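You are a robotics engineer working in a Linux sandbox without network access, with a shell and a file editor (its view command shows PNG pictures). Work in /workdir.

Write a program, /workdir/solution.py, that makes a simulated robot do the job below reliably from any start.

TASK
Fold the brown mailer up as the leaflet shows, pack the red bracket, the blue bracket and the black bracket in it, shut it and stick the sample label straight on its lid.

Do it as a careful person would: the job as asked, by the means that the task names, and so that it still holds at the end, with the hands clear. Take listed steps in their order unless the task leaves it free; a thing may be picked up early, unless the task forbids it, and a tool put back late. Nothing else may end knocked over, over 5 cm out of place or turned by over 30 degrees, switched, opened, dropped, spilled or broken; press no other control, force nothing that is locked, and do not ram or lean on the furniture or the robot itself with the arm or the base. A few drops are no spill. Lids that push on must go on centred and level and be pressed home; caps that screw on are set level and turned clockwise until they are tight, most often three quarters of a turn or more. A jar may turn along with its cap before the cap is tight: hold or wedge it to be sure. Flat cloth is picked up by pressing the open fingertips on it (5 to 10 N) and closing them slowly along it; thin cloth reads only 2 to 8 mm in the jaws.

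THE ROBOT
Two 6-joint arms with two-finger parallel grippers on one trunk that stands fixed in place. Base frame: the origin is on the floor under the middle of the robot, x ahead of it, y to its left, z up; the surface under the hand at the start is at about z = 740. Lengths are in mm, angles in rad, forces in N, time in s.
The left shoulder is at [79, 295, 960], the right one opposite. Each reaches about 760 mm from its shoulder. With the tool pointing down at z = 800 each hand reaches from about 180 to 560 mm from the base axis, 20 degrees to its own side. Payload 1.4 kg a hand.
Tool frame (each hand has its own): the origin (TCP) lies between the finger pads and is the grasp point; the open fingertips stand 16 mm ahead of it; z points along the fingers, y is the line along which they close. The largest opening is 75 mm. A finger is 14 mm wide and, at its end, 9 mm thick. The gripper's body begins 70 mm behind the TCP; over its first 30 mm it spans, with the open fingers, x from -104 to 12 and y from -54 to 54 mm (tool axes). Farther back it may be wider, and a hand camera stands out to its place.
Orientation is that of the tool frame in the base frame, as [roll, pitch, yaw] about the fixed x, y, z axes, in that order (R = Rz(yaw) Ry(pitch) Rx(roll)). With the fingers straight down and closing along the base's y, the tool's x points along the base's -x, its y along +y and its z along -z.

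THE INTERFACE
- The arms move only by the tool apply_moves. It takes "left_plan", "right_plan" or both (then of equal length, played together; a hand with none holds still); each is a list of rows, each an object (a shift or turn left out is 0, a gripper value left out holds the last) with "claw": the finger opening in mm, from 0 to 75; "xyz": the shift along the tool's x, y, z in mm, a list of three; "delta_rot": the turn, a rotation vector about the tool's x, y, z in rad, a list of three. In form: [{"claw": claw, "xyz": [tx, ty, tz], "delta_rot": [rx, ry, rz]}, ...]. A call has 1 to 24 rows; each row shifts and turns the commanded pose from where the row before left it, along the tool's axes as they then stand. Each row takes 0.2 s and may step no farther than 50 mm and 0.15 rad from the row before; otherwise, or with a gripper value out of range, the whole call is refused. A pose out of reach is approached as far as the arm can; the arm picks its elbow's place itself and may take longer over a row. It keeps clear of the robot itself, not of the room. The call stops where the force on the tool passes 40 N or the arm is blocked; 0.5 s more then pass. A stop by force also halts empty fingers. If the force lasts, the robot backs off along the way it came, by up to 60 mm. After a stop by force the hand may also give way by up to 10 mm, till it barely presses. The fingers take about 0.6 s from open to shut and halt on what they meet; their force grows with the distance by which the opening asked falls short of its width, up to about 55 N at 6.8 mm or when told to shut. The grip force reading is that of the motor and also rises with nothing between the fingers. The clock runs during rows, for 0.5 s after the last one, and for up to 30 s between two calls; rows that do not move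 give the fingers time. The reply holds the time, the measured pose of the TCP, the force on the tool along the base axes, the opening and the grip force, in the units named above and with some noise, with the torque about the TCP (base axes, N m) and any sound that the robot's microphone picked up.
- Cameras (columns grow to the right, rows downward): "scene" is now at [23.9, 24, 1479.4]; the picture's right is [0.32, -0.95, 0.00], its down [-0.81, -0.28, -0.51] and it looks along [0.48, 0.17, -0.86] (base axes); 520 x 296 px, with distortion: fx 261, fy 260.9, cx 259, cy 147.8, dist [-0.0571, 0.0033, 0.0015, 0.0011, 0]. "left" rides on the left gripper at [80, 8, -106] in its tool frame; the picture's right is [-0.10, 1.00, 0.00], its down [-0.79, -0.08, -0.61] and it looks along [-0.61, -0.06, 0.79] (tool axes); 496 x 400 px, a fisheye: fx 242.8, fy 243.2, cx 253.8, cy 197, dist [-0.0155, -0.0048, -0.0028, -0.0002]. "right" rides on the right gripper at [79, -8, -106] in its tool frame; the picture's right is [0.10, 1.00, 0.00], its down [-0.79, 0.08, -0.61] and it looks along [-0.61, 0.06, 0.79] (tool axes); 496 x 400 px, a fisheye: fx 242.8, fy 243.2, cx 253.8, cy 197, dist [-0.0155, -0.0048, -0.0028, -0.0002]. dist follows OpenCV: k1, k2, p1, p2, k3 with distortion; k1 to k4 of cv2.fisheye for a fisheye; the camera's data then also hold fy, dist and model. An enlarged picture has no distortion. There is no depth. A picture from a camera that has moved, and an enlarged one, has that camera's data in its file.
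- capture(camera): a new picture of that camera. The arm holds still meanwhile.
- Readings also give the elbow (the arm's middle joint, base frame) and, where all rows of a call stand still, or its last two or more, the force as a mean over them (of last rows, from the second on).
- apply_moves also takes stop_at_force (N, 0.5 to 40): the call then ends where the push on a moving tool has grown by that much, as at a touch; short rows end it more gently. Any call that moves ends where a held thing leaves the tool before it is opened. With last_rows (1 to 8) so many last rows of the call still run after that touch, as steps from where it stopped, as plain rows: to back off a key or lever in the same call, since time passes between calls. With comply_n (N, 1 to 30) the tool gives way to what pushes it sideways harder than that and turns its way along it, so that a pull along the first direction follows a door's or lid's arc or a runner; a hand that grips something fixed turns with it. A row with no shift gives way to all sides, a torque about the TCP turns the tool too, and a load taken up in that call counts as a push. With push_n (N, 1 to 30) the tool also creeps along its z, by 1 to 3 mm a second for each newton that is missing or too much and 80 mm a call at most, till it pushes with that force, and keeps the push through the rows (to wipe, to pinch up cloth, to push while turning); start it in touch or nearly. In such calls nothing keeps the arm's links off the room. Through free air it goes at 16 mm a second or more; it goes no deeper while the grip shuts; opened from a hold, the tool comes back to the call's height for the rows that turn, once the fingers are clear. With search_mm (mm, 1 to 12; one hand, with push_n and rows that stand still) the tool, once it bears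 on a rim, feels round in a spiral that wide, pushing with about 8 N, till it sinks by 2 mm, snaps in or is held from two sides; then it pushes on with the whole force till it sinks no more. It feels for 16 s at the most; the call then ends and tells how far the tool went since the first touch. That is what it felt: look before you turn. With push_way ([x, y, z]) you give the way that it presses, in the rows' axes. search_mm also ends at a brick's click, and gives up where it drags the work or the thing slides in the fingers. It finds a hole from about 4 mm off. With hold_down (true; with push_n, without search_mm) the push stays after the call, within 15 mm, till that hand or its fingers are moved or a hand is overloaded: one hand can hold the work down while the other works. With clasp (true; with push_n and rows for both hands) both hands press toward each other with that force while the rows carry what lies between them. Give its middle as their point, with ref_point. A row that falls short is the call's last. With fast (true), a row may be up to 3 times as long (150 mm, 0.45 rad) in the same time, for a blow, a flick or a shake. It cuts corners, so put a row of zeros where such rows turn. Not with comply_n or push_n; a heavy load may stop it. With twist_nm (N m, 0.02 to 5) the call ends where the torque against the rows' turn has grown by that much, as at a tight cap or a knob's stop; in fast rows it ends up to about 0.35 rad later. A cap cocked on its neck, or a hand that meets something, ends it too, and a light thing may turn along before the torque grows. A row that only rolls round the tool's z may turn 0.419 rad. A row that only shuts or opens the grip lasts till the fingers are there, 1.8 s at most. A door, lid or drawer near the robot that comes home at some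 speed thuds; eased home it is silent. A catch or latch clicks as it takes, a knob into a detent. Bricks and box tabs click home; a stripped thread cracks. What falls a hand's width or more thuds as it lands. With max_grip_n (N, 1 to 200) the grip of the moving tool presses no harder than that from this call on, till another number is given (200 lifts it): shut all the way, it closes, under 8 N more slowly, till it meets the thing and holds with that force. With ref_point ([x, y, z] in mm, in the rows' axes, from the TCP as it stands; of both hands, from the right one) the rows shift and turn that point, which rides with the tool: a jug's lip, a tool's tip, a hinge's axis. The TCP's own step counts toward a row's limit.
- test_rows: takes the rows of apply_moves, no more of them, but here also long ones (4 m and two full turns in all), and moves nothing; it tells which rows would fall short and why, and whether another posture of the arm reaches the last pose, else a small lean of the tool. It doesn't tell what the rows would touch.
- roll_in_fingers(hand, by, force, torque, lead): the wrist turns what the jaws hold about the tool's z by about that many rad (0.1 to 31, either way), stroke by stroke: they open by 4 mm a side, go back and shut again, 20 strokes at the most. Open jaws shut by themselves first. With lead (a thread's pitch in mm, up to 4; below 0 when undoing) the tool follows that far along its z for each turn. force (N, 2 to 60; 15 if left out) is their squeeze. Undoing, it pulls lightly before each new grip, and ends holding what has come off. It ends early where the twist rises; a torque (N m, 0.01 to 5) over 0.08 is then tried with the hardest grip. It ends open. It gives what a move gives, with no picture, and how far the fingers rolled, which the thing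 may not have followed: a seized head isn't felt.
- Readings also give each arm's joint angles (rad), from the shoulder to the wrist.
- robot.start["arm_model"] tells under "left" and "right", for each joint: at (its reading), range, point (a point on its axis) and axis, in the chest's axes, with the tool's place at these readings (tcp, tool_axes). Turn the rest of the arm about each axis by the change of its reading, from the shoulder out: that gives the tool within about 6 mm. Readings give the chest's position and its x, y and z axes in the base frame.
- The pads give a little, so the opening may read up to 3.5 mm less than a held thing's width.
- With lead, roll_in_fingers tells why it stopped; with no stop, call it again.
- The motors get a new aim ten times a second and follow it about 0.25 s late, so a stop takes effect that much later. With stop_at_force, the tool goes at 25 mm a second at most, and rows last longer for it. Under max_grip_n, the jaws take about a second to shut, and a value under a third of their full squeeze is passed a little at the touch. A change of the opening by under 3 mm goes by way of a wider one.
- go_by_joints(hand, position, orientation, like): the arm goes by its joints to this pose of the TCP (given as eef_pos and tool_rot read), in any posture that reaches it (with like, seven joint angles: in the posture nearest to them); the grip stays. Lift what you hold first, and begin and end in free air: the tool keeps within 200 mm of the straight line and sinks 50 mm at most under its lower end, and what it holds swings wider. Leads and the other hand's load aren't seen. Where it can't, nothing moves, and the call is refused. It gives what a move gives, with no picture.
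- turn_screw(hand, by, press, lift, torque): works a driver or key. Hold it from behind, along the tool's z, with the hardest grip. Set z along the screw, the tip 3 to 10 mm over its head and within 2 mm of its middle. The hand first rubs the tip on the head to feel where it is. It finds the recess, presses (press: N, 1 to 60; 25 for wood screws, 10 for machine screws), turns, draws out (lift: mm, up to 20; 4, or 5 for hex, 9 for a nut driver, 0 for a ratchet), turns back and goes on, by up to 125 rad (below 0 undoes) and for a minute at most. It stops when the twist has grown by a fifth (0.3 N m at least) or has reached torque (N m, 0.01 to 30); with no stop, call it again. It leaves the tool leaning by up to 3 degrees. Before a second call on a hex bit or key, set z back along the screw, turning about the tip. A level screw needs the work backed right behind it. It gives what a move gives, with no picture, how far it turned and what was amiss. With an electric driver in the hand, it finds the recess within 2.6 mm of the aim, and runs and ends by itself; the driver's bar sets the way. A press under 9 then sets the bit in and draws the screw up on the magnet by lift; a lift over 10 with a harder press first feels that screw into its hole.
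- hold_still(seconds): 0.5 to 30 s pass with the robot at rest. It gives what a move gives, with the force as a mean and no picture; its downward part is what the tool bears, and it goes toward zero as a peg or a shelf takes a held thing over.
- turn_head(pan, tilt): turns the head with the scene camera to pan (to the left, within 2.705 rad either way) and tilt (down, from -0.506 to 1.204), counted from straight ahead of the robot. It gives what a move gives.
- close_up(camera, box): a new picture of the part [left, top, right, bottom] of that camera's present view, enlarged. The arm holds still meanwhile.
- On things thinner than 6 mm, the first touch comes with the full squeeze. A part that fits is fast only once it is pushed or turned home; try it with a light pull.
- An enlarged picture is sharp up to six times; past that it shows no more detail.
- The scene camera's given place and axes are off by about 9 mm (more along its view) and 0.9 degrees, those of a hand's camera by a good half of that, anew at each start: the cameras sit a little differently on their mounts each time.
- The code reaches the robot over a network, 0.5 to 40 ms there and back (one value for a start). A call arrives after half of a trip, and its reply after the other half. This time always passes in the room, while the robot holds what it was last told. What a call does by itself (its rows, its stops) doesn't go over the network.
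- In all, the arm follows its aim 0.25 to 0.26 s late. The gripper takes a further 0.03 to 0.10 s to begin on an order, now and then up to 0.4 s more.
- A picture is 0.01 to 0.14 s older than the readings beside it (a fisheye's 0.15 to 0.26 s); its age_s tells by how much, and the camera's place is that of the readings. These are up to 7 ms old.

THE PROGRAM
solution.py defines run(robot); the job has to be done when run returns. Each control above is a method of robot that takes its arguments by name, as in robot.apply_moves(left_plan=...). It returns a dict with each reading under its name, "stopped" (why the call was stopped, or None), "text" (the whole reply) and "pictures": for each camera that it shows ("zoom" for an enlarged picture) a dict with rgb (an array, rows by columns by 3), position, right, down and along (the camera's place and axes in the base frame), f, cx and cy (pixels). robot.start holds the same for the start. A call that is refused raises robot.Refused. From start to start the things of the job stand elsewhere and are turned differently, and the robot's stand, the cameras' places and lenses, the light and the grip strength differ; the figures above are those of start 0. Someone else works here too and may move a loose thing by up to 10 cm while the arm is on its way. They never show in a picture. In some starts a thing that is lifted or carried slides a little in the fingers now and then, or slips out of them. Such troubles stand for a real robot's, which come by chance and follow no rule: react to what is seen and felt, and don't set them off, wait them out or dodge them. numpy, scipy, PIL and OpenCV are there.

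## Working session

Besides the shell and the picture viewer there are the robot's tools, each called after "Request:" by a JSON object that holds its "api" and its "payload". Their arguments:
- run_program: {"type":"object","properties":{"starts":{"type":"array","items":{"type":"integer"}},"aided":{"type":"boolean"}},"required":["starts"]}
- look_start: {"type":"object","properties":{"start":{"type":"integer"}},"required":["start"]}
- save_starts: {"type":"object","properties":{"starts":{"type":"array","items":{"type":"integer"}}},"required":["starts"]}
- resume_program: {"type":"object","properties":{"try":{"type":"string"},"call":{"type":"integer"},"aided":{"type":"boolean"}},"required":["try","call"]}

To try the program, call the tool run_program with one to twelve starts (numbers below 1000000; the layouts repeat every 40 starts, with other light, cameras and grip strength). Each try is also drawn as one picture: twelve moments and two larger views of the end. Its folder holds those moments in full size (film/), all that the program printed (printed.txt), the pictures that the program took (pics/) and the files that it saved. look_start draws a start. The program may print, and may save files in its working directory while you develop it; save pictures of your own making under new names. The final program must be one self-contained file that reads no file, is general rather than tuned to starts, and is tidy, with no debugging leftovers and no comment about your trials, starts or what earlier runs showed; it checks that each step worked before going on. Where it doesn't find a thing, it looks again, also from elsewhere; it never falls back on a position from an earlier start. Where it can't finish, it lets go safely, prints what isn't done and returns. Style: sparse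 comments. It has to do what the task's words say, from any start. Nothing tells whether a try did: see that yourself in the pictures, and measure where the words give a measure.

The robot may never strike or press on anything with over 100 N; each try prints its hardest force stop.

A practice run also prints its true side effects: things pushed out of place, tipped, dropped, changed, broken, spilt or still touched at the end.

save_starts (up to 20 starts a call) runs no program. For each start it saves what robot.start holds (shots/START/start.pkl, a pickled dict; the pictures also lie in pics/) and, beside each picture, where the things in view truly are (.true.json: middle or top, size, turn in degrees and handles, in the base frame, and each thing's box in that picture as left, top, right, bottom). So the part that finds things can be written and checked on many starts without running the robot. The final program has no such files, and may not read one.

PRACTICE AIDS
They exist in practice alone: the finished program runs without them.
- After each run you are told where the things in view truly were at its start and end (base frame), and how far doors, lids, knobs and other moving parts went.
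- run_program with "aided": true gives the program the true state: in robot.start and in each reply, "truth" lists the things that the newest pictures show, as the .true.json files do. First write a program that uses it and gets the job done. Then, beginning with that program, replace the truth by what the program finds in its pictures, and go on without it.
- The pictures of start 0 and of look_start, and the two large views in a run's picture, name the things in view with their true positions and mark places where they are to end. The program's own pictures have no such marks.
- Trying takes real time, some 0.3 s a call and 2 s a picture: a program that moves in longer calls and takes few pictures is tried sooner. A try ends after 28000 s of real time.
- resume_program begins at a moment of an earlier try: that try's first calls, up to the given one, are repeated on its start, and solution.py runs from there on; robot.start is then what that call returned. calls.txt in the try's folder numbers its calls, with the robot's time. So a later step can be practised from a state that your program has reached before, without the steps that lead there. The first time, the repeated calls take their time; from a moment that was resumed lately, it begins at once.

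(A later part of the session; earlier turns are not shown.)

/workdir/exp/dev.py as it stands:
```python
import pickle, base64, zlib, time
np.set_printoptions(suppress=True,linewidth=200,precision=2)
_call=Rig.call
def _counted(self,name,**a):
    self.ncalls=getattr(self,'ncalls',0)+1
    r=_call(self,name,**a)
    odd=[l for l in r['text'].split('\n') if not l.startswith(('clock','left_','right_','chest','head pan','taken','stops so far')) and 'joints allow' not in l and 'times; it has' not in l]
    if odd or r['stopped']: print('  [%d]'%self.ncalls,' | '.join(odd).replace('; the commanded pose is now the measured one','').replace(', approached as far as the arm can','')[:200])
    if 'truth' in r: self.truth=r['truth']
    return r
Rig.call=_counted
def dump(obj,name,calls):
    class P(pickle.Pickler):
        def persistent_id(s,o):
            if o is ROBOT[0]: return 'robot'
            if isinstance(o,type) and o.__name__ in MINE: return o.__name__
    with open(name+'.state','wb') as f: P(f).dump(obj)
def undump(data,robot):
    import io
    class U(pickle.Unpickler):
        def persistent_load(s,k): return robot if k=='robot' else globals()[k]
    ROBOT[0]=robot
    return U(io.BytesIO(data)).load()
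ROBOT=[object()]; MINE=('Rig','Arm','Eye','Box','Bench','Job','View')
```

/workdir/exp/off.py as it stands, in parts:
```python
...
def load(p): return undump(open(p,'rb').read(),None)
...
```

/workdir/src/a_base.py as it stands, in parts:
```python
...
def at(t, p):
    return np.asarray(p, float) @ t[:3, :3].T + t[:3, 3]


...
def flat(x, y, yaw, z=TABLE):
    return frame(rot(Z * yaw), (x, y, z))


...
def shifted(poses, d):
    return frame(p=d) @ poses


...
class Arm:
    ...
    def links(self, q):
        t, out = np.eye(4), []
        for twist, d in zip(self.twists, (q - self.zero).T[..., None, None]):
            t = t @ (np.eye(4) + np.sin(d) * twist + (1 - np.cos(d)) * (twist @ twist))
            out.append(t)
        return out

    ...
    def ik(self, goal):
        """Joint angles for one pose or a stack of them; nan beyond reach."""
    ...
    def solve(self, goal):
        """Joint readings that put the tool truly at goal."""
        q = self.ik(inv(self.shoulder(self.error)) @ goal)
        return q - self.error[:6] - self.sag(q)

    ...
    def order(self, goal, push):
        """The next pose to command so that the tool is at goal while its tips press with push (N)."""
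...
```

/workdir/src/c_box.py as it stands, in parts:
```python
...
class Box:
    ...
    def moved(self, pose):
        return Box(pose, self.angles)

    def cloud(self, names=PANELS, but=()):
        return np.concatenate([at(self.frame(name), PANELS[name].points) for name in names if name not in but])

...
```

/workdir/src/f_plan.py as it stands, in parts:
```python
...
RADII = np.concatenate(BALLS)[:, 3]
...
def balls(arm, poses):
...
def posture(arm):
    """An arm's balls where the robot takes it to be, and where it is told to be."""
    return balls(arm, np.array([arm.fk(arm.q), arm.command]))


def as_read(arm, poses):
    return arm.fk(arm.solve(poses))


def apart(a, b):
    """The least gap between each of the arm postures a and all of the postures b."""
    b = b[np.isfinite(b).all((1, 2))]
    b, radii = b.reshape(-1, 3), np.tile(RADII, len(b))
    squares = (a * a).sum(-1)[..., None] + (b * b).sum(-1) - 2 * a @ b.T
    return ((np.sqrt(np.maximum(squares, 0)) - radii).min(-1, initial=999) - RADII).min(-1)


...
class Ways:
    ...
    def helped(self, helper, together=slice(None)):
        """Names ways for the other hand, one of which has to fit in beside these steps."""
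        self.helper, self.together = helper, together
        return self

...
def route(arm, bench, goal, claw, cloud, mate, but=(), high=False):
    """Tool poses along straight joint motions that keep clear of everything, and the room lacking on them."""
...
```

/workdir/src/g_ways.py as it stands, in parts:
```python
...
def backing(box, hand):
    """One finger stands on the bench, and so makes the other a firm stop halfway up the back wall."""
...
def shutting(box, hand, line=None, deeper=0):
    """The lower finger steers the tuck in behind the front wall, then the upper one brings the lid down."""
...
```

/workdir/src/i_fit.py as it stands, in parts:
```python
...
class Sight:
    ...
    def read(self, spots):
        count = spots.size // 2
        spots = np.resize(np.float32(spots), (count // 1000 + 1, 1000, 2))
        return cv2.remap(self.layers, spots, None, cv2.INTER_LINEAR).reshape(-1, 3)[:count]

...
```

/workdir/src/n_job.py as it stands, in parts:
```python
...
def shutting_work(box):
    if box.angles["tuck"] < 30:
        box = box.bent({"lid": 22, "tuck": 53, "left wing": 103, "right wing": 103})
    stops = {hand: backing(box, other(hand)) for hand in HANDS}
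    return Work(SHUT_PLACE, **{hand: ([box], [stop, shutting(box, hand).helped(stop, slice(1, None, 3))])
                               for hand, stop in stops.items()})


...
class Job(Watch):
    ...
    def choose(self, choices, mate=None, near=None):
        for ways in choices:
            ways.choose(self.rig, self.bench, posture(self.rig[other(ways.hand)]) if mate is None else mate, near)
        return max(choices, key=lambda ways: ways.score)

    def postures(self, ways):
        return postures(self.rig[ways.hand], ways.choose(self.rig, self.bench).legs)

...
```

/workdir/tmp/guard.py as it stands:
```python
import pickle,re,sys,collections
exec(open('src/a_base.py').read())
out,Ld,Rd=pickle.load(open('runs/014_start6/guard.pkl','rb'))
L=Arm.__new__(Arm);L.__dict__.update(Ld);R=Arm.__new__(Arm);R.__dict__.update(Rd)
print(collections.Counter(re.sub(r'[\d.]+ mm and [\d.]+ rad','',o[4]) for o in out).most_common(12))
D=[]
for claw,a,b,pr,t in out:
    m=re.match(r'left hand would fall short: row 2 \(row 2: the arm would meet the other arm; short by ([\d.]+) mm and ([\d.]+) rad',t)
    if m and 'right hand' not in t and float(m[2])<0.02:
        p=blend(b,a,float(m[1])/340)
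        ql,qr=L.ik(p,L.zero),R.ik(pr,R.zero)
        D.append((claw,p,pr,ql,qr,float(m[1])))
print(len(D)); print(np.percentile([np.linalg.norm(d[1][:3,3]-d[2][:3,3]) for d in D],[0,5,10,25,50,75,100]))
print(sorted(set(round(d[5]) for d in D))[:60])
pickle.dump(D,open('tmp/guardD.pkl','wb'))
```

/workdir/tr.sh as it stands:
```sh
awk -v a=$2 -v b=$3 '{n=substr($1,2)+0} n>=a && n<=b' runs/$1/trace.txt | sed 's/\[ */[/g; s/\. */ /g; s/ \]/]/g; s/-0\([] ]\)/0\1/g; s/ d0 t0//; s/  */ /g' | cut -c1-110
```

```bash
cd /workdir; sed -n '/^shut #855/,/^shut #892/p' runs/134_start44/log.txt | cut -c1-260; bash tr.sh 134_start44 855 872; grep -n "def trace" -A28 exp/aid.py | cut -c1-220; cat exp/off.py | cut -c1-200
```

```text
shut #855 2399s
   #859   tuck=51 rw=103
  [865] right hand out of reach: row 18 (row 18: the arm would meet the other arm; short by 15.0 mm and 0.0 rad)
   #867   rfe=93
  [870] right hand out of reach: row 4 (row 4: the arm would meet the other arm; short by 5.0 mm and 0.0 rad)
  [871] right hand out of reach: row 9 (row 9: the arm would meet the other arm; short by 3.0 mm and 0.0 rad)
While trying to shut the lid: a hand fell short
   withdraw #871
  [873] left hand out of reach: row 1 (row 1: the arm would meet the other arm; short by 18.0 mm and 0.052 rad)
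   #884   back=62 lid=59 tuck=47 lw=63 rbe=89
   ERR#884 back:62/90 lw:63/103 lid:59/20 
   #892   back=90 lid=21 tuck=50 lw=104
shut #892 2478s
#861 m l [-15 86 27] err [-1 -1 1] [-1 0 0] w39 6/40 g0 F5 
#862 m l [-14 79 23] err [-1 3 1] [1 0 0] w39 6/40 g0 F1 
#863 m l [-16 79 17] err [-3 3 -4] [2 0 0] w38 8/40 g0 F16 
#869 m r [-3 -7 288] err [2 -4 94] [-1 0 0] w42 0/42 g0 F3 
#870 m r [-1 -15 274] err [4 12 162] [-1 -1 0] w42 0/42 g0 F4 
133:def trace(job,names,cams=None,tag=''):
134-    "prints after every move of these Job methods"
135-    import traceback
136-    for fn in ('move','grip','wait'):
137-        def w(self,*a,_f=getattr(Rig,fn),_fn=fn,**k):
138-            r=_f(self,*a,**k); st=[f for f in traceback.extract_stack() if f.name in names]
139-            if st and not any(f.name in ('travel','approach') for f in traceback.extract_stack()):
140-                hs=[h for h in HANDS if h in k or (_fn=='grip' and a[0]==h)] or [getattr(job,'lasthand','left')]; h=job.lasthand=hs[0]; A=self[h]; n=self.ncalls
141-                b=job.box
142-                if any(f.name in globals().get('SEEN',()) for f in traceback.extract_stack()): b=job.true=true_box(job,[job.look(h)])
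143-                B=inv(b.pose); e=rotvec((B@A.pose)[:3,:3]@(B@A.aim)[:3,:3].T)
144-                print('#%d %s'%(n,_fn[0]),h[0],at(B@A.pose,TIP).round(),'err',(at(B@A.pose,TIP)-at(B@A.aim,TIP)).round(),np.degrees(e).round(),'w%.1f/%.0f g%.0f F%.0f'%(A.width,A.claw,A.squeeze,np.linalg.norm(A.force
145-                      ' '.join('%s=%.0f'%(sh(k),b.angles[k]) for k in WATCHED if k in getattr(b,'seen',[]) and abs(b.angles[k])>2.5),'d%.0f t%d'%(distances(b.pose,job.box.pose),getattr(b,'tilt',0)),file=open('trace.t
146-            return r
147-        setattr(Rig,fn,w)
148-Job.troubles=property(lambda self:(Failed,self.rig.robot.Refused))
import glob,base64,zlib,types,pickle,time
for _p in sorted(glob.glob('/workdir/src/[a-y]_*.py')): exec(open(_p).read())
np.set_printoptions(suppress=True,linewidth=200,precision=2)
LAY=pickle.load(open('/workdir/tmp/lay.pkl','rb')); EDGE=pickle.load(open('/workdir/tmp/edge.pkl','rb'))
def layout(n,brackets=False):
    rig=Rig(types.SimpleNamespace(start=pickle.load(open('/workdir/shots/%d/start.pkl'%n,'rb'))))
    L,E=LAY[n],EDGE[n]; P=lambda t,z=TABLE: flat(*t['centre'][:2],rad(t['yaw']),z)
    b=Bench(); b.front=E['front']; lab=P(L['sample label'],815)
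    b.put('feeder',lab,(-60,60),(-18,102),(-75,2)); b.put('label',lab,(-32,32),(-42,40),(-8,8))
    t=E['tray']; b.put('tray',np.eye(4),t[:2],t[2:],(700,782))
    b.put('wall',np.eye(4),(0,1200),(t[3]+850,1500),(600,1600)); b.put('leaflet',np.eye(4),(b.front+425,1500),(-900,900),(600,1600))
    B={c:P(L[c+' bracket']) for c in ('red','blue','black')}
    if brackets:
        for c,p in B.items(): b.put(c,p,(-12,12),(-33,33),(0,36))
    return rig,b,Box(P(L['brown mailer'])),B,lab
def pz(T): return '(%3.0f %4.0f %4.0f)'%(*T[:2,3],np.degrees(yaw_of(T)))
exec(open('/workdir/exp/dev.py').read())
def load(p): return undump(open(p,'rb').read(),None)
def sheet(ims,cols,scale=1,name='tmp/m.png'):
    h=max(i.shape[0] for i in ims); w=max(i.shape[1] for i in ims); o=np.zeros((h*-(-len(ims)//cols),w*cols,3),np.uint8)
    for k,i in enumerate(ims): o[k//cols*h:k//cols*h+i.shape[0],k%cols*w:k%cols*w+i.shape[1]]=i
    cv2.imwrite('/workdir/'+name,cv2.resize(o[...,::-1],None,fx=scale,fy=scale,interpolation=cv2.INTER_AREA))
def asview(g,pic,cam='scene'):
    e=g.eyes[cam]; v=View(e.corrected(pic),camera_pose(pic)@nudge(e.error),e.tone); v.raw=pic; v.camera=cam; return v
def why(rig,b,w,steps=None,top=3,mate=None):
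    steps=steps or w.steps; arm=rig[w.hand]; out={}
    for poses,claw,cloud,touched,_ in steps:
        q=arm.solve(poses); bl=balls(arm,poses); hp=spread(poses,hand_points(claw))
        d={'reach':reach(arm,poses),'trunk':(trunk_gap(bl)-RADII).min(1),'own':elbow_room(poses,claw,cloud,touched)}
        for n in b.blocks:
            if n in w.but: continue
            o=Bench(); o.blocks={n:b.blocks[n]}; d[n]=np.minimum(o.distance(hp,4),np.nan_to_num(o.distance(np.nan_to_num(bl[:,LINKS]),RADII[LINKS]+4)))
        if mate is not None: d['mate']=apart(bl,mate)-22
        for k,v in d.items(): out[k]=np.minimum(out.get(k,99),np.nan_to_num(v,nan=-99))
    tot=np.min(list(out.values()),0)
    print('   reachable',(out['reach']>0).sum(),'of',len(tot))
    for k in np.argsort(-tot)[:top]:
        p=steps[min(1,len(steps)-1)][0][k]
        print('   ',k,{n:int(v[k]) for n,v in out.items() if v[k]<10},'z',p[:3,2].round(2),'x',p[:3,0].round(2))
exec(open('/workdir/exp/aid.py').read().split('_look=Watch.look')[0])
def obs(run):
    out=[]
    with open('/workdir/runs/%s/obs.pkl'%run,'rb') as f:
        while True:
            try: out.append(pickle.load(f))
            except EOFError: return out
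def mkview(d):
    pic=dict(d['pic'],rgb=cv2.imdecode(np.frombuffer(d['png'],np.uint8),1)[...,::-1].copy()); v=View(pic,d['cam'],d['tone']); v.robot=d['robot']; v.camera=d['camera']; v.truth=d['truth']; return v
def terms(arm,bench,pose,claw,mate,but,push,cloud,touched):
    poses=pose[None]; d={'reach':reach(arm,poses)[0]}
    if d['reach']<0: return d
    b,hand=balls(arm,poses),spread(poses,hand_points(claw))
    for n in bench.blocks:
        if n in but: continue
        o=Bench(); o.blocks={n:bench.blocks[n]}; d[n]=min(o.distance(hand,4)[0],o.distance(b[:,LINKS],RADII[LINKS]+4)[0])
    st=[('',poses,b,hand)]
    if np.abs(push).max()>3:
        orders,stretch=told(arm,poses,push[None]); d['stretch']=125-100*stretch[0]; st.append(('T',orders,balls(arm,orders),spread(orders,hand_points(claw))))
    for t,s,b,hand in st:
        d[t+'trunk']=min((trunk_gap(b)-RADII).min(),trunk_gap(hand).min())
        if mate is not None: d[t+'mate']=(0.7*apart(balls(arm,as_read(arm,s)),mate)-4)[0]
    d['own']=elbow_room(poses,claw,cloud,touched)[0]; d['link']=link_room(arm,poses,cloud)[0]+3
    return d
def why2(rig,bench,w,mate=None,lim=9,name=''):
    w.choose(rig,bench,mate); out={}
    for i,((pose,claw,push),(_,_,cloud,touched,_)) in enumerate(zip(w.legs,w.steps)):
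        for k,v in terms(rig[w.hand],bench,pose,claw,mate,w.but,push,cloud,touched).items():
            v=np.nan_to_num(v,nan=-99)
            if v<out.get(k,(99,))[0]: out[k]=(round(float(v)),i)
    print('  ',name,w.hand,'room %.0f'%w.room,'way',getattr(w,'way',''),{k:v for k,v in out.items() if v[0]<lim})
    return w
```

```bash
cd /workdir; cat src/m_watch.py; cat src/i_fit.py | head -230
```

```text
# ---------------------------------------------------------------- keeping track of things

def finger_solids(arm):
    return [at(arm.pose, (block.corners + Y * arm.width / 2) * (1, s, 1)) for block in FINGER for s in (1, -1)]


def arm_solids(arm):
    """Convex pieces that together cover an arm."""
    joints = [at(link, p) for link, p in zip(arm.links(arm.q), arm.points)]
    ball = unit(vec(*[p for p in product((-1, 0, 1), repeat=3) if any(p)]))
    centres = balls(arm, arm.pose)[LINKS]
    limbs = [np.r_[a + ball * 50, b + ball * 45] for a, b in zip(joints[1:3], joints[2:4])]
    return (finger_solids(arm) + [at(arm.pose, block.corners) for block in BODY] + limbs
            + [c + ball * (r + 3) for c, r in zip(centres, RADII[LINKS]) if np.isfinite(c).all()])


class Watch:
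    """What is known of the things on the bench."""

    def __init__(self, robot):
        self.rig = Rig(robot)
        self.bench, self.box, self.label = Bench(), None, None
        self.brackets, self.lies, self.doubt, self.locked = {}, {}, {}, []

    def look(self, camera, points=None, pad=8):
        """A view, and the parts of the robot that stand in it."""
        view = self.rig.look(camera, None if points is None or camera != "scene" else zoom_box(self.rig, points, pad))
        view.robot = [solid for hand, arm in self.rig.arms.items()
                      for solid in (finger_solids(arm) if hand == camera else arm_solids(arm))]
        return view

    def expect(self, angles, doubt=20):
        self.box = self.box.bent(angles)
        self.doubt.update(dict.fromkeys(angles, doubt))

    def in_box(self, pose):
        return (np.abs(at(inv(self.box.pose), pose[:3, 3])[:2]) < (WALL_X, WALL_Y)).all()

    def place_bracket(self, colour, pose, lies=False):
        self.bench = self.bench.without(colour)
        self.brackets[colour], self.lies[colour] = pose, lies
        if not self.in_box(pose):
            self.bench.put(colour, pose, *np.c_[BRACKET[lies].min((0, 1)), BRACKET[lies].max((0, 1))])

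    def place_label(self, pose):
        self.label = pose
        self.bench.put("feeder", pose, *FEEDER)
        self.bench.put("label", pose, (-32, 32), (-42, 40), (-8, 8))

    def sight_bracket(self, colour, camera, near=None):
        """A bracket's pose and whether it lies on its side, or None."""
        view = self.look(camera, None if near is None else near + cuboid((-130, 130), (-130, 130), [0]), 0)
        hidden = self.bench.solids("tray", "fixtures", "feeder") * (colour != "red")
        rough = find_bracket(view, colour, view.robot + hidden, near)
        if rough is None:
            return None
        if near is None:
            return rough, False
        rough = shifted(rough, Z * CARD * self.in_box(rough))
        starts = [(self.brackets[colour], self.lies[colour])] if colour in self.brackets else []
        starts += [(rough, False), (rough, True), (rough @ flat(0, 0, np.pi, 0), True)]
        ends = view.cam[:3, 3], rough[:3, 3] + Z * 18
        screens = [self.box.cloud([name]) for name in PANELS if at(inv(self.box.frame(name)), ends)[:, 2].prod() < 0]
        *found, share = fit_bracket(view, colour, starts, hidden, screens)
        return found if share > 0.15 else None

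    def spot(self, colour, *cameras, wide="scene"):
        """Finds a bracket anew: near its last place with the cameras, else anywhere. Tells whether it was seen."""
        for camera in cameras + (None,) * bool(wide):
            near = self.brackets[colour] if camera else (self.sight_bracket(colour, wide) or [None])[0]
            found = None if near is None else self.sight_bracket(colour, camera or wide, near[:3, 3])
            if found and (camera in (None, "scene") or gap(found[0], near)[0] < 12):
                self.place_bracket(colour, *found)
                return True
        return False

    def sight_label(self, camera, near=None):
        view = self.look(camera, None if near is None else near + cuboid((-130, 130), (-130, 130), [0]), 0)
        found = [on_feeder(view, pose) for pose in find_label(view, near=near)]
        return next((pose for pose in found if pose is not None), None)

    def spot_label(self, *cameras, wide="scene"):
        for camera in cameras + (None,) * bool(wide):
            near = self.label if camera else self.sight_label(wide)
            found = None if near is None else self.sight_label(camera or wide, near[:3, 3])
            if found is not None:
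                self.place_label(found)
                return True
        return False

    def label_on_lid(self):
        """The label's pose from where it should be on the lid, or None."""
        place = label_places(self.box)[0]
        found = find_label(self.look("scene", self.box.cloud(), 12), place[2, 3], place[:3, 3])
        return inv(place) @ found[0] if found else None

    def views(self, hand, pad=8):
        return [self.look(camera, self.box.cloud(), pad) for camera in ("scene", *([hand] if hand else HANDS))]

    def observe(self, hand=None):
        """Reads the mailer's pose and folds from the head's camera and from a hand's, or both hands'."""
        doubt = {name: self.doubt.get(name, 3) for name in CREASES}
        for side in self.locked:
            doubt.update(dict.fromkeys(flap(side) + EARS[side], 1))
        for pad, reach in ((8, 3), (50, 5), (300, 6)):
            box, left, tally = match([Sight(view, self.box) for view in self.views(hand, pad)], self.box, doubt, reach)
            moved = distances(box.pose, self.box.pose)
            if lost(tally) < 0.3:
                self.box, self.doubt = box, {name: d for name, d in left.items() if d > 7}
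                if moved < 35 and pad < 300:
                    return
        if lost(tally) >= 0.3:
            raise Lost("the mailer doesn't lie on the bench as it should")


# ---------------------------------------------------------------- reading the mailer's pose and folds from pictures

PARTS = list(PANELS)
CREASES = PARTS[1:]
HANGS = np.array([[part in chain(name) for name in CREASES] for part in PARTS])


def cut_rims():
    """Short stretches of the panels' rims: panel, middle, half of the stretch, and the panel hinged there or 0."""
    rims = []
    for k, (name, panel) in enumerate(PANELS.items()):
        hinged = [j for j, part in enumerate(PARTS) if j and name in (part, PANELS[part].parent)]
        for a, b in zip(panel.outline, np.roll(panel.outline, -1, 0)):
            count = round(np.linalg.norm(b - a) / 17)
            for s in (np.arange(count) + 0.5) / max(count, 1):
                p = a + s * (b - a)
                on = [j for j in hinged if abs(at(inv(PANELS[PARTS[j]].seat) @ panel.seat, p)[0]) < 0.5]
                rims.append((k, p, (b - a) / count / 2, max(on, default=0)))
    return map(np.array, zip(*rims))


RIM_PART, RIM_POINT, RIM_HALF, RIM_HINGE = cut_rims()
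RIM_AXES = np.stack([0 * RIM_HALF, unit(RIM_HALF), np.cross(unit(RIM_HALF), Z), 0 * RIM_HALF + Z], 1)
STENCILS = [cv2.fillPoly(np.zeros((256, 256), np.uint8), [np.int32(p.outline[:, 1::-1] + 128.5)], 1) > 0
            for p in PANELS.values()]


def all_frames(box):
    """Stacks of all the panels' frames, and of their folds; a box may hold stacks of angles."""
    folds = np.stack(np.broadcast_arrays(0, *(box.angles[name] for name in CREASES)), -1)
    frames = np.stack(np.broadcast_arrays(*map(box.frame, PARTS)), -3)
    frames = frames.reshape(-1, len(PARTS), 4, 4)
    return frames, np.broadcast_to(folds, frames.shape[:2])


def in_sight(frames, points, eye):
    """Whether no panel stands between each point and the eye."""
    clear, back = np.ones(points.shape[:2], bool), np.float32(np.linalg.inv(frames))
    points = np.float32(np.concatenate([points, np.ones(points.shape[:2] + (1,))], -1)).swapaxes(1, 2)
    for k, stencil in enumerate(STENCILS):
        p, e = back[:, k, :3] @ points, back[:, k, :3] @ np.float32(np.r_[eye, 1])
        n, m = np.nonzero(p[:, 2] * np.sign(e[:, 2:]) < -2.2)
        p, e = p[n, :, m], e[n]
        cells = np.clip(p[:, :2] + (e - p)[:, :2] * p[:, 2:] / (p - e)[:, 2:] + 128.5, 0, 255).astype(int)
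        hit = stencil[cells[:, 0], cells[:, 1]]
        clear[n[hit], m[hit]] = False
    return clear


class Sight:
    """A view made ready for matching shapes of the mailer against it."""

    def __init__(self, view, box):
        self.view, self.eye = view, view.cam[:3, 3]
        self.scale = view.pic["f"] / np.linalg.norm(box.pose[:3, 3] - self.eye)
        hidden = drawn(view, view.robot)
        card = np.clip((view.card - 0.35) / 0.45, 0, 1) * (view.red < 0.9) * (view.light > 0.12 + 0.33 * hidden)
        bench = (view.green > 0.5) & (view.light > 0.25) & ~view.bluish
        robot = (hidden > 0) | (view.white & (cv2.dilate(hidden, np.ones((91, 91), np.uint8)) > 0))
        other_things = ~bench & (card < 0.4) & (robot | (view.light < 0.45) | view.bluish | (view.red >= 0.9))
        known = 1 - cv2.morphologyEx(np.float32(other_things), cv2.MORPH_OPEN, np.ones((5, 5)))
        self.layers = np.dstack([card, np.log(view.light + 0.15), cv2.erode(known, np.ones((3, 3)))]).astype(np.float32)
        self.vote = cv2.resize(np.float32((2 * card - 1) * ~other_things), None, fx=0.5, fy=0.5, interpolation=cv2.INTER_AREA)

    def read(self, spots):
        count = spots.size // 2
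        spots = np.resize(np.float32(spots), (count // 1000 + 1, 1000, 2))
        return cv2.remap(self.layers, spots, None, cv2.INTER_LINEAR).reshape(-1, 3)[:count]

    def cover(self, frames):
        """How much more card than bench each of the shapes covers, roughly in square millimetres."""
        areas = []
        rims = [np.int32(np.clip(self.view.px(spread(frames[:, k], panel.rim)), -999, 1999) * 4 - 2)
                for k, panel in enumerate(PANELS.values())]
        for polygons in zip(*rims):
            mask = np.zeros(self.vote.shape, np.uint8)
            for polygon in polygons:
                cv2.fillPoly(mask, [polygon], 1, shift=3)
            areas.append(4 * cv2.sumElems(self.vote * mask)[0])
        return np.array(areas) / self.scale / max(self.scale, 1)

    def rims(self, frames, folds, shifts=(0,)):
        """For the stretches of rim in sight: how well the picture bears them out when shifted outward by some pixels."""
        r = frames[:, RIM_PART, :3]
        points = (r[..., :3] @ RIM_POINT[..., None])[..., 0] + r[..., 3]
        n, m = np.nonzero(in_sight(frames, points, self.eye) & ((RIM_HINGE == 0) | (folds[:, RIM_HINGE] > 35)))
        points, axes = points[n, m], RIM_AXES[m] @ r[n, m, :, :3].swapaxes(1, 2)
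        uv, along, out, up = np.moveaxis(self.view.px(points[:, None] + axes), 1, 0)
        along, out, up = along - uv, out - uv, up - uv
        normal = unit(along[:, ::-1] * (1, -1) + 1e-9)
        normal *= np.sign(dot(normal, out) + 1e-9)[:, None]
        band = MID * np.abs(dot(normal, up))[:, None]
        across = np.concatenate([band * k + d + shifts for k, d in ((-1, -1.6), (0, 0), (1, -1.2), (1, 1.2))], 1)
        spots = (uv[:, None, None] + across[:, None, :, None] * normal[:, None, None]
                 + (along * np.linalg.norm(RIM_HALF[m], axis=1)[:, None])[:, None, None] * np.linspace(-0.8, 0.8, 5)[:, None, None])
        card, light, known = self.read(spots).reshape(len(n), 5, 4, len(shifts), 3).mean(1).transpose(3, 1, 0, 2)
        cut = ((RIM_HINGE[m] == 0) & (dot(axes[:, 2], unit(self.eye - points)) > 0.15))[:, None]
        outline = card[2] - card[3]
        dashes = (np.minimum(light[0], light[3]) - light[1]) / 0.2 * cut
        step = np.abs(light[2] - light[3]) / 0.3
        on_card = np.clip(np.maximum(dashes, np.minimum(step, 0.6)), 0, 1) * np.minimum(card[0], card[3])
        support = np.maximum(outline, on_card) * (known.min(0) > 0.6)
        slope = (dot(normal[:, None], np.stack([out, up], 1))[..., None] * axes[:, 2:]).sum(1)
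        length = np.linalg.norm(along, axis=1) * 2 * np.linalg.norm(RIM_HALF[m], axis=1)
        return n, m, points, slope, length, support, known.min(0) > 0.6

    def score(self, frames, folds):
        """How well each shape matches, roughly in square millimetres."""
        n, _, _, _, length, support, known = self.rims(frames, folds, vec(-1.2, 0, 1.2))
        edges = np.bincount(n, length * (support.max(1, initial=0) - 0.3) * known.all(1), len(frames))
        return self.cover(frames) + 8 * edges / max(self.scale, 1)


def score(sights, box):
    frames, folds = all_frames(box)
    return sum(sight.score(frames, folds) for sight in sights)


def surprise(box, prior, doubt):
    return sum(250 * np.log1p(((box.angles[name] - prior.angles[name]) / max(doubt[name], 6)) ** 2) for name in CREASES)


def scan(sights, box, name, prior, doubt):
    """Tries a crease through its range; a side flap is tried as a whole."""
    def ranked(trials):
        boxes = box.bent(dict(zip(names, trials.T)))
        return trials[np.argsort(surprise(boxes, prior, doubt) - score(sights, boxes))]

    names = chain(name) if name.endswith("outer") else [name]
    known = vec(*[[b.angles[k] for k in names] for b in (box, prior)])
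    if len(names) > 1:
        outer, slope = options(range(0, 97, 8), range(0, 181, 15))
        top = np.minimum(slope, np.maximum(slope / 2 - 10, 40))
        trials = ranked(np.r_[known, np.c_[outer, top, slope - top]])[:6]
        trials = np.r_[trials, trials.repeat(14, 0) + np.random.default_rng(0).normal(size=(84, 3)) * (3.5, 6, 6)]
    else:
        trials = np.r_[known, np.arange(-16, 175 if name.endswith(("ear", "wing")) else 115, 4.0)[:, None]]
    return box.bent(dict(zip(names, ranked(trials)[0])))


def refine(sights, box, prior, doubt, reaches):
    """Draws the rims onto the edges near them. Also gives each fold's remaining doubt, and how much of each
    panel's rim has been found and missed (mm)."""
    count = 3 + len(CREASES)
    slack = np.r_[25, 25, 0.2, rad([doubt[name] for name in CREASES]),
                  np.concatenate([np.repeat((0.4, 0.001) if s.view.camera == "scene" else (1.2, 0.005), 3) for s in sights])]
    for reach in reaches:
        frames, folds = all_frames(box)
        shifts, rows, offsets, weights = np.arange(-reach, reach + 0.1, 0.5), [], [], []
        tally = np.zeros((2, len(PARTS)))
        for k, sight in enumerate(sights):
            _, m, points, slope, length, support, known = sight.rims(frames, folds, shifts)
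            liking = support * (1 - 0.3 * (shifts / reach) ** 2)
            best = liking.max(1, initial=0)
            peak = np.maximum(liking - 0.8 * best[:, None], 0) * (np.abs(shifts - shifts[liking.argmax(1), None]) < 2.1)
            scale = np.linalg.norm(slope, axis=1)
            row = np.zeros((len(m), len(slack)))
            row[:, :2], row[:, 2] = slope[:, :2], np.cross(points - box.pose[:3, 3], slope)[:, 2]
            row[:, 3:count] = HANGS[RIM_PART[m]] * dot(np.cross(points[:, None] - frames[0, 1:, :3, 3], slope[:, None]),
                                                       -frames[0, 1:, :3, 1])
            row[:, count + 6 * k:][:, :6] = np.c_[slope, np.cross(points - sight.eye, slope)]
            noise = np.hypot(0.7, 0.7 * scale)
            rows.append(row / noise[:, None])
            offsets.append(peak @ shifts / (peak.sum(1) + 1e-9) / noise)
            weights.append(np.clip((best - 0.3) / 0.5, 0, 1) * np.minimum(length / 10, 1))
            for j, share in enumerate((best > 0.45, (best < 0.25) & known.all(1))):
                tally[j] += np.bincount(RIM_PART[m], share * length / np.maximum(scale, 1), len(PARTS))
        rows, offsets, weights = np.concatenate(rows) * slack, np.concatenate(offsets), np.concatenate(weights)
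        away = np.r_[(box.pose - prior.pose)[:2, 3], wrap(yaw_of(box.pose) - yaw_of(prior.pose)),
                     rad([box.angles[name] - prior.angles[name] for name in CREASES]), np.zeros(len(slack) - count)] / slack
        x = np.zeros(len(slack))
        for spread_ in (reach, reach / 2, 1.2, 1.2):
            w, pull = weights / (1 + ((offsets - rows @ x) / spread_) ** 2), 1 / (1 + ((away + x) / 3) ** 2)
            normal = rows.T * w @ rows + np.diag(pull)
            x = np.linalg.solve(normal, rows.T * w @ offsets - pull * away)
        x = x * slack
        box = Box(shifted(box.pose @ flat(0, 0, x[2], 0), (*x[:2], 0)),
                  {name: box.angles[name] + d for name, d in zip(CREASES, np.degrees(x[3:]))})
    left = np.degrees(np.sqrt(np.diag(np.linalg.inv(normal))) * slack)[3:count]
    return box, dict(zip(CREASES, left)), dict(zip(PARTS, tally.T))


def locate(sights, box, steps):
    """Slides and turns the mailer to where it covers most card, on ever finer grids."""
    middle = frame(p=at(inv(box.pose), box.cloud().mean(0)) * (1, 1, 0))
    for step, count in steps:
        x, y, yaw = options(*[range(-n, n + 1) for n in (count, count, min(count, 3))]) * step
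        poses = box.pose @ middle @ stack(tipped(Z, yaw * 0.45), xyz(x, y, 0)) @ inv(middle)
        frames = all_frames(box.moved(poses))[0]
        covered = sum(sight.cover(frames) for sight in sights)
        box = box.moved(poses[np.argmax(covered - 2 * distances(poses, box.pose))])
    return box


def lost(tally):
    found, missed = np.sum(list(tally.values()), 0)
    return (missed + 20) / (found + missed + 20)


def handle(name):
    return name.replace("top", "outer").replace("inner", "outer")


def match(sights, prior, doubt, reach):
    """The mailer's shape near a guess. Pose and creases are searched where in doubt or where the pictures disagree."""
    wanted = {handle(name) for name in CREASES if doubt[name] > 7}
    steps = (28, reach), (14, 2), (6, 2), (3, 1)
    box, left, tally = refine(sights, prior, prior, doubt, (7, 4))
    for again in range(3):
        if lost(tally) > 0.1 and again < 2:
            moved = locate(sights, box if again else prior, steps[again:])
            rival = refine(sights, moved, prior.moved(moved.pose), doubt, (7, 4))
            if score(sights, rival[0]) > score(sights, box):
                (box, left, tally), prior = rival, prior.moved(moved.pose)
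        wanted |= {handle(name) for name in CREASES if tally[name][1] > max(20, 0.5 * tally[name][0]) and doubt[name] > 1.5}
        before = box
        for name in [name for name in CREASES if name in wanted]:
            box = scan(sights, box, name, prior, doubt)
        jumped = {name for name in CREASES if abs(box.angles[name] - before.angles[name]) > 5}
        doubt = dict(doubt, **{name: max(doubt[name], 20) for name in jumped})
        box, left, tally = refine(sights, box, prior, doubt, (4, 3))
        if not jumped:
            break
        wanted = set()
    return box, left, tally
```

```bash
cd /workdir; cat > tmp/s44.py <<'E'
exec(open('exp/off.py').read())
for st in ('s855','s959'):
    j=load('runs/134_start44/%s.state'%st); rig=j.rig
    work=shutting_work(j.box)
    print({h:round(float(n[-1].choose(rig,j.bench).room)) for h,(_,n) in work.items()})
    hand,stop='right','left'
    mate=j.postures(shutting(j.box,hand).helped(backing(j.box,stop)))
    ways=j.choose([backing(j.box,stop)],mate); print('stop room',ways.room)
    pose,claw,ahead=*ways.legs[1][:2],-j.box.pose[:3,1]
    pose=shifted(pose,ahead*7); A=rig[stop]
    A.command=A.order(pose,-15*Z); A.q=A.solve(pose)
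    j.box=j.box.moved(shifted(j.box.pose,ahead*5))
    w=j.choose([shutting(j.box,hand,ways.lines[ways.way],0)]); print('shut room',w.room)
    B=rig[hand]; poses,room=route(B,j.bench,w.legs[0][0],42,j.box.cloud(),posture(A)); print('route',room,len(poses))
    P=np.array(poses); a=balls(B,as_read(B,P)); m=posture(A)
    print(apart(a,m).round()); print(apart(a,m[1:]).round()); print(P[:,:3,3].round().tolist())
    for k in range(len(P)):
        d=np.linalg.norm(a[k][:,None]-m[1][None],axis=-1)-RADII[:,None]-RADII; print(np.unravel_index(d.argmin(),d.shape)[0],np.unravel_index(d.argmin(),d.shape)[1],end='; ')
    print(); print(A.q,B.solve(P[-1]))
E
OMP_NUM_THREADS=1 python3 tmp/s44.py; grep -h "meet" runs/13[14]_*/log.txt | cut -c1-170 | head -30; ls runs/134_start44/ | head -20
```

```text
{'left': -10, 'right': 8}
stop room 6.110577583312988
shut room 5.381090764842554
route -4.980194809618428 47
[486. 490. 494. 498. 503. 508. 513. 518. 523. 527. 532. 535. 536. 536. 535. 532. 526. 512. 495. 478. 460. 441. 422. 399. 375. 351. 327. 302. 278. 253. 230. 207. 185. 166. 144. 123. 105.  91.  78.
  67.  58.  52.  49.  39.  31.  27.  26.]
[498. 503. 508. 513. 518. 523. 529. 534. 539. 544. 547. 547. 548. 547. 546. 543. 539. 530. 514. 497. 479. 460. 441. 419. 395. 371. 347. 323. 299. 275. 251. 228. 203. 180. 157. 137. 121. 106.  93.
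  80.  70.  61.  56.  54.  51.  43.  39.]
[[318.0, -336.0, 1066.0], [325.0, -337.0, 1081.0], [331.0, -338.0, 1097.0], [337.0, -339.0, 1113.0], [342.0, -340.0, 1128.0], [346.0, -341.0, 1144.0], [350.0, -342.0, 1159.0], [353.0, -342.0, 1173.0], [355.0, -343.0, 1188.0], [357.0, -343.0, 1202.0], [358.0, -343.0, 1216.0], [358.0, -343.0, 1229.0], [358.0, -343.0, 1242.0], [357.0, -343.0, 1255.0], [355.0, -343.0, 1267.0], [366.0, -334.0, 1261.0], [377.0, -323.0, 1255.0], [387.0, -311.0, 1249.0], [397.0, -298.0, 1243.0], [406.0, -285.0, 1236.0], [414.0, -270.0, 1230.0], [421.0, -254.0, 1223.0], [427.0, -238.0, 1216.0], [433.0, -220.0, 1210.0], [437.0, -202.0, 1203.0], [440.0, -184.0, 1196.0], [442.0, -164.0, 1188.0], [443.0, -145.0, 1181.0], [442.0, -124.0, 1174.0], [440.0, -104.0, 1167.0], [437.0, -83.0, 1159.0], [432.0, -62.0, 1152.0], [426.0, -42.0, 1144.0], [419.0, -21.0, 1136.0], [410.0, -0.0, 1129.0], [399.0, 20.0, 1121.0], [388.0, 40.0, 1113.0], [392.0, 46.0, 1098.0], [396.0, 52.0, 1084.0], [399.0, 56.0, 1068.0], [402.0, 60.0, 1053.0], [405.0, 62.0, 1037.0], [406.0, 64.0, 1021.0], [408.0, 65.0, 1005.0], [409.0, 65.0, 989.0], [409.0, 64.0, 973.0], [409.0, 62.0, 957.0]]
5 19; 5 19; 5 19; 5 19; 5 19; 5 19; 7 19; 7 19; 7 19; 7 19; 19 20; 19 20; 19 20; 20 20; 20 20; 20 20; 19 20; 7 19; 5 19; 5 19; 5 19; 5 19; 5 19; 3 19; 3 19; 3 19; 3 19; 3 19; 3 19; 3 19; 3 19; 3 20; 3 20; 3 20; 3 20; 3 20; 3 20; 3 20; 3 20; 3 20; 3 20; 3 20; 3 20; 3 20; 2 19; 2 19; 2 19; 
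[ 0.19  1.1   1.16  0.74  0.73 -0.37] [ 1.05  0.55  1.41  0.57  2.08 -0.85]
{'left': -11, 'right': 7}
stop room 6.114630699157715
shut room 6.879645964285771
route -4.980194809618695 47
[482. 486. 490. 495. 500. 505. 510. 515. 520. 525. 529. 534. 534. 534. 533. 530. 523. 508. 491. 473. 455. 435. 414. 390. 365. 340. 315. 289. 264. 239. 215. 191. 170. 150. 127. 107.  94.  83.  73.
  64.  58.  54.  48.  40.  34.  31.  31.]
[489. 494. 499. 504. 510. 516. 521. 526. 532. 537. 542. 543. 543. 542. 540. 537. 533. 523. 507. 489. 470. 451. 431. 408. 384. 359. 334. 309. 284. 260. 236. 212. 187. 163. 141. 121. 108.  96.  84.
  74.  65.  58.  53.  52.  51.  45.  40.]
[[318.0, -336.0, 1066.0], [325.0, -337.0, 1081.0], [331.0, -338.0, 1097.0], [337.0, -339.0, 1113.0], [342.0, -340.0, 1128.0], [346.0, -341.0, 1144.0], [350.0, -342.0, 1159.0], [353.0, -342.0, 1173.0], [355.0, -343.0, 1188.0], [357.0, -343.0, 1202.0], [358.0, -343.0, 1216.0], [358.0, -343.0, 1229.0], [358.0, -343.0, 1242.0], [357.0, -343.0, 1255.0], [355.0, -343.0, 1267.0], [367.0, -333.0, 1261.0], [379.0, -323.0, 1255.0], [390.0, -311.0, 1249.0], [400.0, -298.0, 1242.0], [410.0, -283.0, 1236.0], [418.0, -268.0, 1229.0], [426.0, -252.0, 1222.0], [433.0, -234.0, 1215.0], [439.0, -216.0, 1208.0], [443.0, -197.0, 1201.0], [447.0, -177.0, 1193.0], [449.0, -157.0, 1186.0], [450.0, -136.0, 1178.0], [449.0, -115.0, 1170.0], [447.0, -93.0, 1163.0], [443.0, -71.0, 1155.0], [438.0, -49.0, 1147.0], [431.0, -27.0, 1138.0], [423.0, -5.0, 1130.0], [413.0, 16.0, 1122.0], [402.0, 38.0, 1113.0], [406.0, 43.0, 1100.0], [409.0, 47.0, 1087.0], [412.0, 51.0, 1073.0], [414.0, 54.0, 1059.0], [416.0, 56.0, 1045.0], [417.0, 57.0, 1031.0], [418.0, 58.0, 1016.0], [418.0, 57.0, 1001.0], [418.0, 56.0, 987.0], [417.0, 54.0, 972.0], [416.0, 52.0, 958.0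]]
5 19; 5 19; 5 19; 5 19; 5 19; 5 19; 7 19; 7 19; 7 19; 7 19; 19 20; 19 20; 20 20; 20 20; 20 20; 20 20; 20 20; 7 19; 5 19; 5 19; 5 19; 5 19; 5 19; 3 19; 3 19; 3 19; 3 19; 3 19; 3 19; 3 19; 3 19; 3 20; 3 20; 3 20; 3 20; 3 20; 3 20; 3 20; 3 20; 3 20; 3 20; 3 20; 3 20; 3 20; 2 19; 2 19; 2 19; 
[ 0.21  1.11  1.13  0.72  0.74 -0.32] [ 1.02  0.51  1.46  0.53  2.06 -0.9 ]
  [719] left hand out of reach: row 1 (row 1: the arm would meet the other arm; short by 3.0 mm and 0.0 rad)
  [720] left hand out of reach: row 2 (row 2: the arm would meet the other arm; short by 7.0 mm and 0.0 rad)
  [536] right hand out of reach: row 3 (row 3: the arm would meet the other arm; short by 8.0 mm and 0.017 rad)
  [743] right hand out of reach: row 24 (row 24: the arm would meet the other arm; short by 18.0 mm and 0.052 rad)
  [744] right hand out of reach: row 3 (row 3: the arm would meet the other arm; short by 3.0 mm and 0.0 rad)
  [746] left hand out of reach: row 1 (row 1: the arm would meet the other arm; short by 15.0 mm and 0.035 rad)
  [748] left hand out of reach: row 1 (row 1: the arm would meet the other arm; short by 14.0 mm and 0.017 rad)
  [768] right hand out of reach: row 20 (row 20: the arm would meet the other arm; short by 19.0 mm and 0.052 rad)
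  [771] right hand out of reach: row 1 (row 1: the arm would meet the other arm; short by 9.0 mm and 0.035 rad)
  [799] right hand out of reach: row 20 (row 20: the arm would meet the other arm; short by 14.0 mm and 0.035 rad)
  [802] right hand out of reach: row 1 (row 1: the arm would meet the other arm; short by 15.0 mm and 0.052 rad)
  [830] right hand out of reach: row 20 (row 20: the arm would meet the other arm; short by 16.0 mm and 0.035 rad)
  [833] right hand out of reach: row 1 (row 1: the arm would meet the other arm; short by 13.0 mm and 0.052 rad)
  [861] right hand out of reach: row 21 (row 21: the arm would meet the other arm; short by 29.0 mm and 0.07 rad)
  [914] left hand out of reach: row 23 (row 23: the arm would meet the other arm; short by 10.0 mm and 0.035 rad)
  [917] left hand out of reach: row 1 (row 1: the arm would meet the other arm; short by 14.0 mm and 0.035 rad)
  [922] left hand out of reach: row 1 (row 1: the arm would meet the other arm; short by 6.0 mm and 0.0 rad)
  [923] left hand out of reach: row 1 (row 1: the arm would meet the other arm; short by 8.0 mm and 0.0 rad)
  [865] right hand out of reach: row 18 (row 18: the arm would meet the other arm; short by 15.0 mm and 0.0 rad)
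  [870] right hand out of reach: row 4 (row 4: the arm would meet the other arm; short by 5.0 mm and 0.0 rad)
  [871] right hand out of reach: row 9 (row 9: the arm would meet the other arm; short by 3.0 mm and 0.0 rad)
  [873] left hand out of reach: row 1 (row 1: the arm would meet the other arm; short by 18.0 mm and 0.052 rad)
  [902] right hand out of reach: row 4 (row 4: the arm would meet the other arm; short by 7.0 mm and 0.0 rad)
  [931] right hand out of reach: row 19 (row 19: the arm would meet the other arm; short by 9.0 mm and 0.0 rad)
  [935] right hand out of reach: row 1 (row 1: the arm would meet the other arm; short by 7.0 mm and 0.017 rad)
  [937] right hand out of reach: row 2 (row 2: the arm would meet the other arm; short by 4.0 mm and 0.0 rad)
  [938] right hand out of reach: row 12 (row 12: the arm would meet the other arm; short by 3.0 mm and 0.0 rad)
  [940] left hand out of reach: row 1 (row 1: the arm would meet the other arm; short by 17.0 mm and 0.035 rad)
  [969] right hand out of reach: row 18 (row 18: the arm would meet the other arm; short by 15.0 mm and 0.0 rad)
  [972] right hand out of reach: row 1 (row 1: the arm would meet the other arm; short by 6.0 mm and 0.017 rad)
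calls.txt
film
film.png
log.txt
obs.pkl
pics
printed.txt
s104.state
s130.state
s159.state
s186.state
s212.state
s236.state
s281.state
s330.state
s385.state
s430.state
s489.state
s542.state
s599.state
```

```bash
cd /workdir; cat >> tmp/s44.py <<'E'
    qa=A.ik(A.command); J=[at(l,p) for l,p in zip(A.links(qa),A.points)]; print(np.array(J).round())
    for k in (39,40,41,42,43,46):
        out=[]
        for u,v in ((1,2),(2,3),(3,4)):
            seg=np.linspace(J[u],J[v],30); d=np.linalg.norm(a[k][:,None]-seg[None],axis=-1)-RADII[:,None]; i=np.unravel_index(d.argmin(),d.shape); out.append((round(d.min()),int(i[0]),int(i[1])))
        d=np.linalg.norm(a[k][:,None]-m[1][None],axis=-1)-RADII[:,None]-RADII
        print(k,out,[(int(i//len(RADII)),int(i%len(RADII)),round(d.flat[i])) for i in np.argsort(d,axis=None)[:5]])
    print(a[41].round().astype(int).tolist()); print(m[1].round().astype(int).tolist())
    break
E
OMP_NUM_THREADS=1 python3 tmp/s44.py | tail -15; ls runs/134_start44/pics | awk -F_ '$1>=864 && $1<=873'
```

```text
[ 0.19  1.1   1.16  0.74  0.73 -0.37] [ 1.05  0.55  1.41  0.57  2.08 -0.85]
[[  60.  300.  919.]
 [  79.  297.  960.]
 [ 318.  256. 1065.]
 [ 527.  220.  928.]
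 [ 570.  213.  856.]
 [ 529.  197.  826.]]
39 [(122, 3, 29), (122, 3, 0), (279, 1, 0)] [(3, 20, 80), (1, 20, 92), (1, 19, 94), (2, 20, 102), (3, 19, 106)]
40 [(111, 3, 29), (111, 3, 0), (266, 1, 0)] [(3, 20, 70), (1, 19, 82), (1, 20, 83), (2, 20, 89), (3, 19, 94)]
41 [(103, 3, 29), (103, 3, 0), (253, 1, 0)] [(3, 20, 61), (1, 19, 72), (2, 20, 77), (1, 20, 77), (3, 19, 84)]
42 [(98, 3, 29), (98, 3, 0), (242, 1, 0)] [(3, 20, 56), (1, 19, 64), (2, 20, 67), (2, 19, 73), (1, 20, 73)]
43 [(95, 3, 28), (96, 3, 0), (232, 1, 0)] [(3, 20, 54), (2, 20, 58), (1, 19, 58), (2, 19, 61), (15, 20, 67)]
46 [(86, 15, 29), (86, 15, 0), (211, 1, 0)] [(2, 19, 39), (15, 20, 43), (2, 20, 50), (12, 20, 54), (15, 19, 57)]
[[352, 70, 1100], [340, 129, 1091], [342, 159, 1145], [293, 154, 1095], [353, 112, 1139], [300, 99, 1090], [362, 80, 1162], [310, 68, 1089], [294, 94, 1148], [337, -34, 1126], [326, 17, 1128], [284, 89, 1162], [304, 137, 1207], [291, 48, 1216], [240, 78, 1218], [314, 144, 1194], [261, 52, 1180], [238, 10, 1218], [205, -49, 1207], [176, -99, 1206], [142, -159, 1186]]
[[493, 179, 774], [547, 150, 782], [551, 130, 839], [593, 171, 800], [512, 151, 821], [550, 201, 780], [476, 165, 833], [521, 212, 771], [532, 209, 836], [419, 257, 777], [462, 233, 793], [529, 218, 852], [597, 214, 864], [524, 192, 915], [535, 250, 916], [599, 208, 848], [501, 224, 889], [484, 227, 957], [428, 237, 994], [385, 244, 1032], [322, 255, 1065]]
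872_zoom.json
872_zoom.png
873_left.json
873_left.png
```

```bash
cd /workdir; cat exp/dry.py | cut -c1-250; cat tmp/dry2.py | cut -c1-250; for f in runs/131_*/log.txt; do if grep -q meet $f; then echo $f; grep -E "meet|^[a-z_]+ ?[a-z]* #" $f | grep -B1 meet | cut -c1-100 | grep -v meet; fi; done
```

```text
"dry run with ideal physics"
exec(open('/workdir/tmp/t2.py').read().split("if __name__")[0])
import traceback
class Refused(Exception): pass
Job.troubles=property(lambda self:(Failed,Refused))
def dry(n,angles=None,pose=None,locked_=(),packed=False):
    j=mkjob(n,not packed); rig=j.rig; rig.robot=types.SimpleNamespace(Refused=Refused)
    if angles: j.box=Box(pose if pose is not None else j.box.pose,angles)
    for s in locked_: j.locked.append(s); j.box=locked(j.box,s)
    if packed: j.packed=dict(zip(BRACKETS,SLOTS))
    def play(rows,restore=True):
        for h,(p,c) in rows[-1].items():
            a=rig[h]; a.command=p; a.claw=c; a.q=a.want; a.width=max(c,3); a.squeeze=9
        if any(f.name=='roll' for f in traceback.extract_stack()): rig.clicks+=0.2
    rig.play=play; rig.call=lambda *a,**k: None
    j.observe=lambda hand=None: None; j.spot=lambda *a,**k: True; j.spot_label=lambda *a,**k: True; j.sight_label=lambda *a: None; j.label_on_lid=lambda: np.eye(4)
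    ap=j.approach
    def approach(make,mate=None,look=None):
        t=time.time(); w=ap(make,mate,look); print('   %s/%s %s room %.0f %.0fs'%(*[f.name for f in traceback.extract_stack()[-3:-1]],w.hand,w.room,time.time()-t),flush=True); return w
    j.approach=approach; fp=j.find_place
    def find_place(works,wishes=()):
        t=time.time(); p=fp(works,wishes); print('   place',pz(p),'%.0f'%j.rate(j.bench,works,p[None],-12)[0],['%.0f'%j.rate(j.bench,[w],p[None],-12)[0] for w in wishes],'%.0fs'%(time.time()-t)); return p
    j.find_place=find_place; pe=j.pending
    def pending():
        w,s=pe(); print(w,pz(j.box.pose),flush=True); return w,s
    j.pending=pending
    return j
if __name__=='__main__':
    j=dry(int(sys.argv[1])); j.work()
exec(open('/workdir/exp/dry.py').read().rsplit('if __name__',1)[0])
for n in map(int,sys.argv[1:]):
    j=dry(n); pe=j.pending; cnt=[0]; print('LAYOUT',n,j.bench.front,pz(j.label),{c:pz(p) for c,p in j.brackets.items()})
    j.box=j.box.bent({'front':25})
    def pending():
        w,s=pe(); cnt[0]+=1
        return (None,None) if 'ears' in w or cnt[0]>7 else (w,s)
    j.pending=pending; j.work()
runs/131_start46/log.txt
shut #707 1873s
runs/131_start47/log.txt
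close_side #404 967s
--
shut #734 1892s
shut #759 1938s
shut #790 1997s
shut #821 2065s
shut #852 2127s
runs/131_start78/log.txt
shut #906 2348s
```

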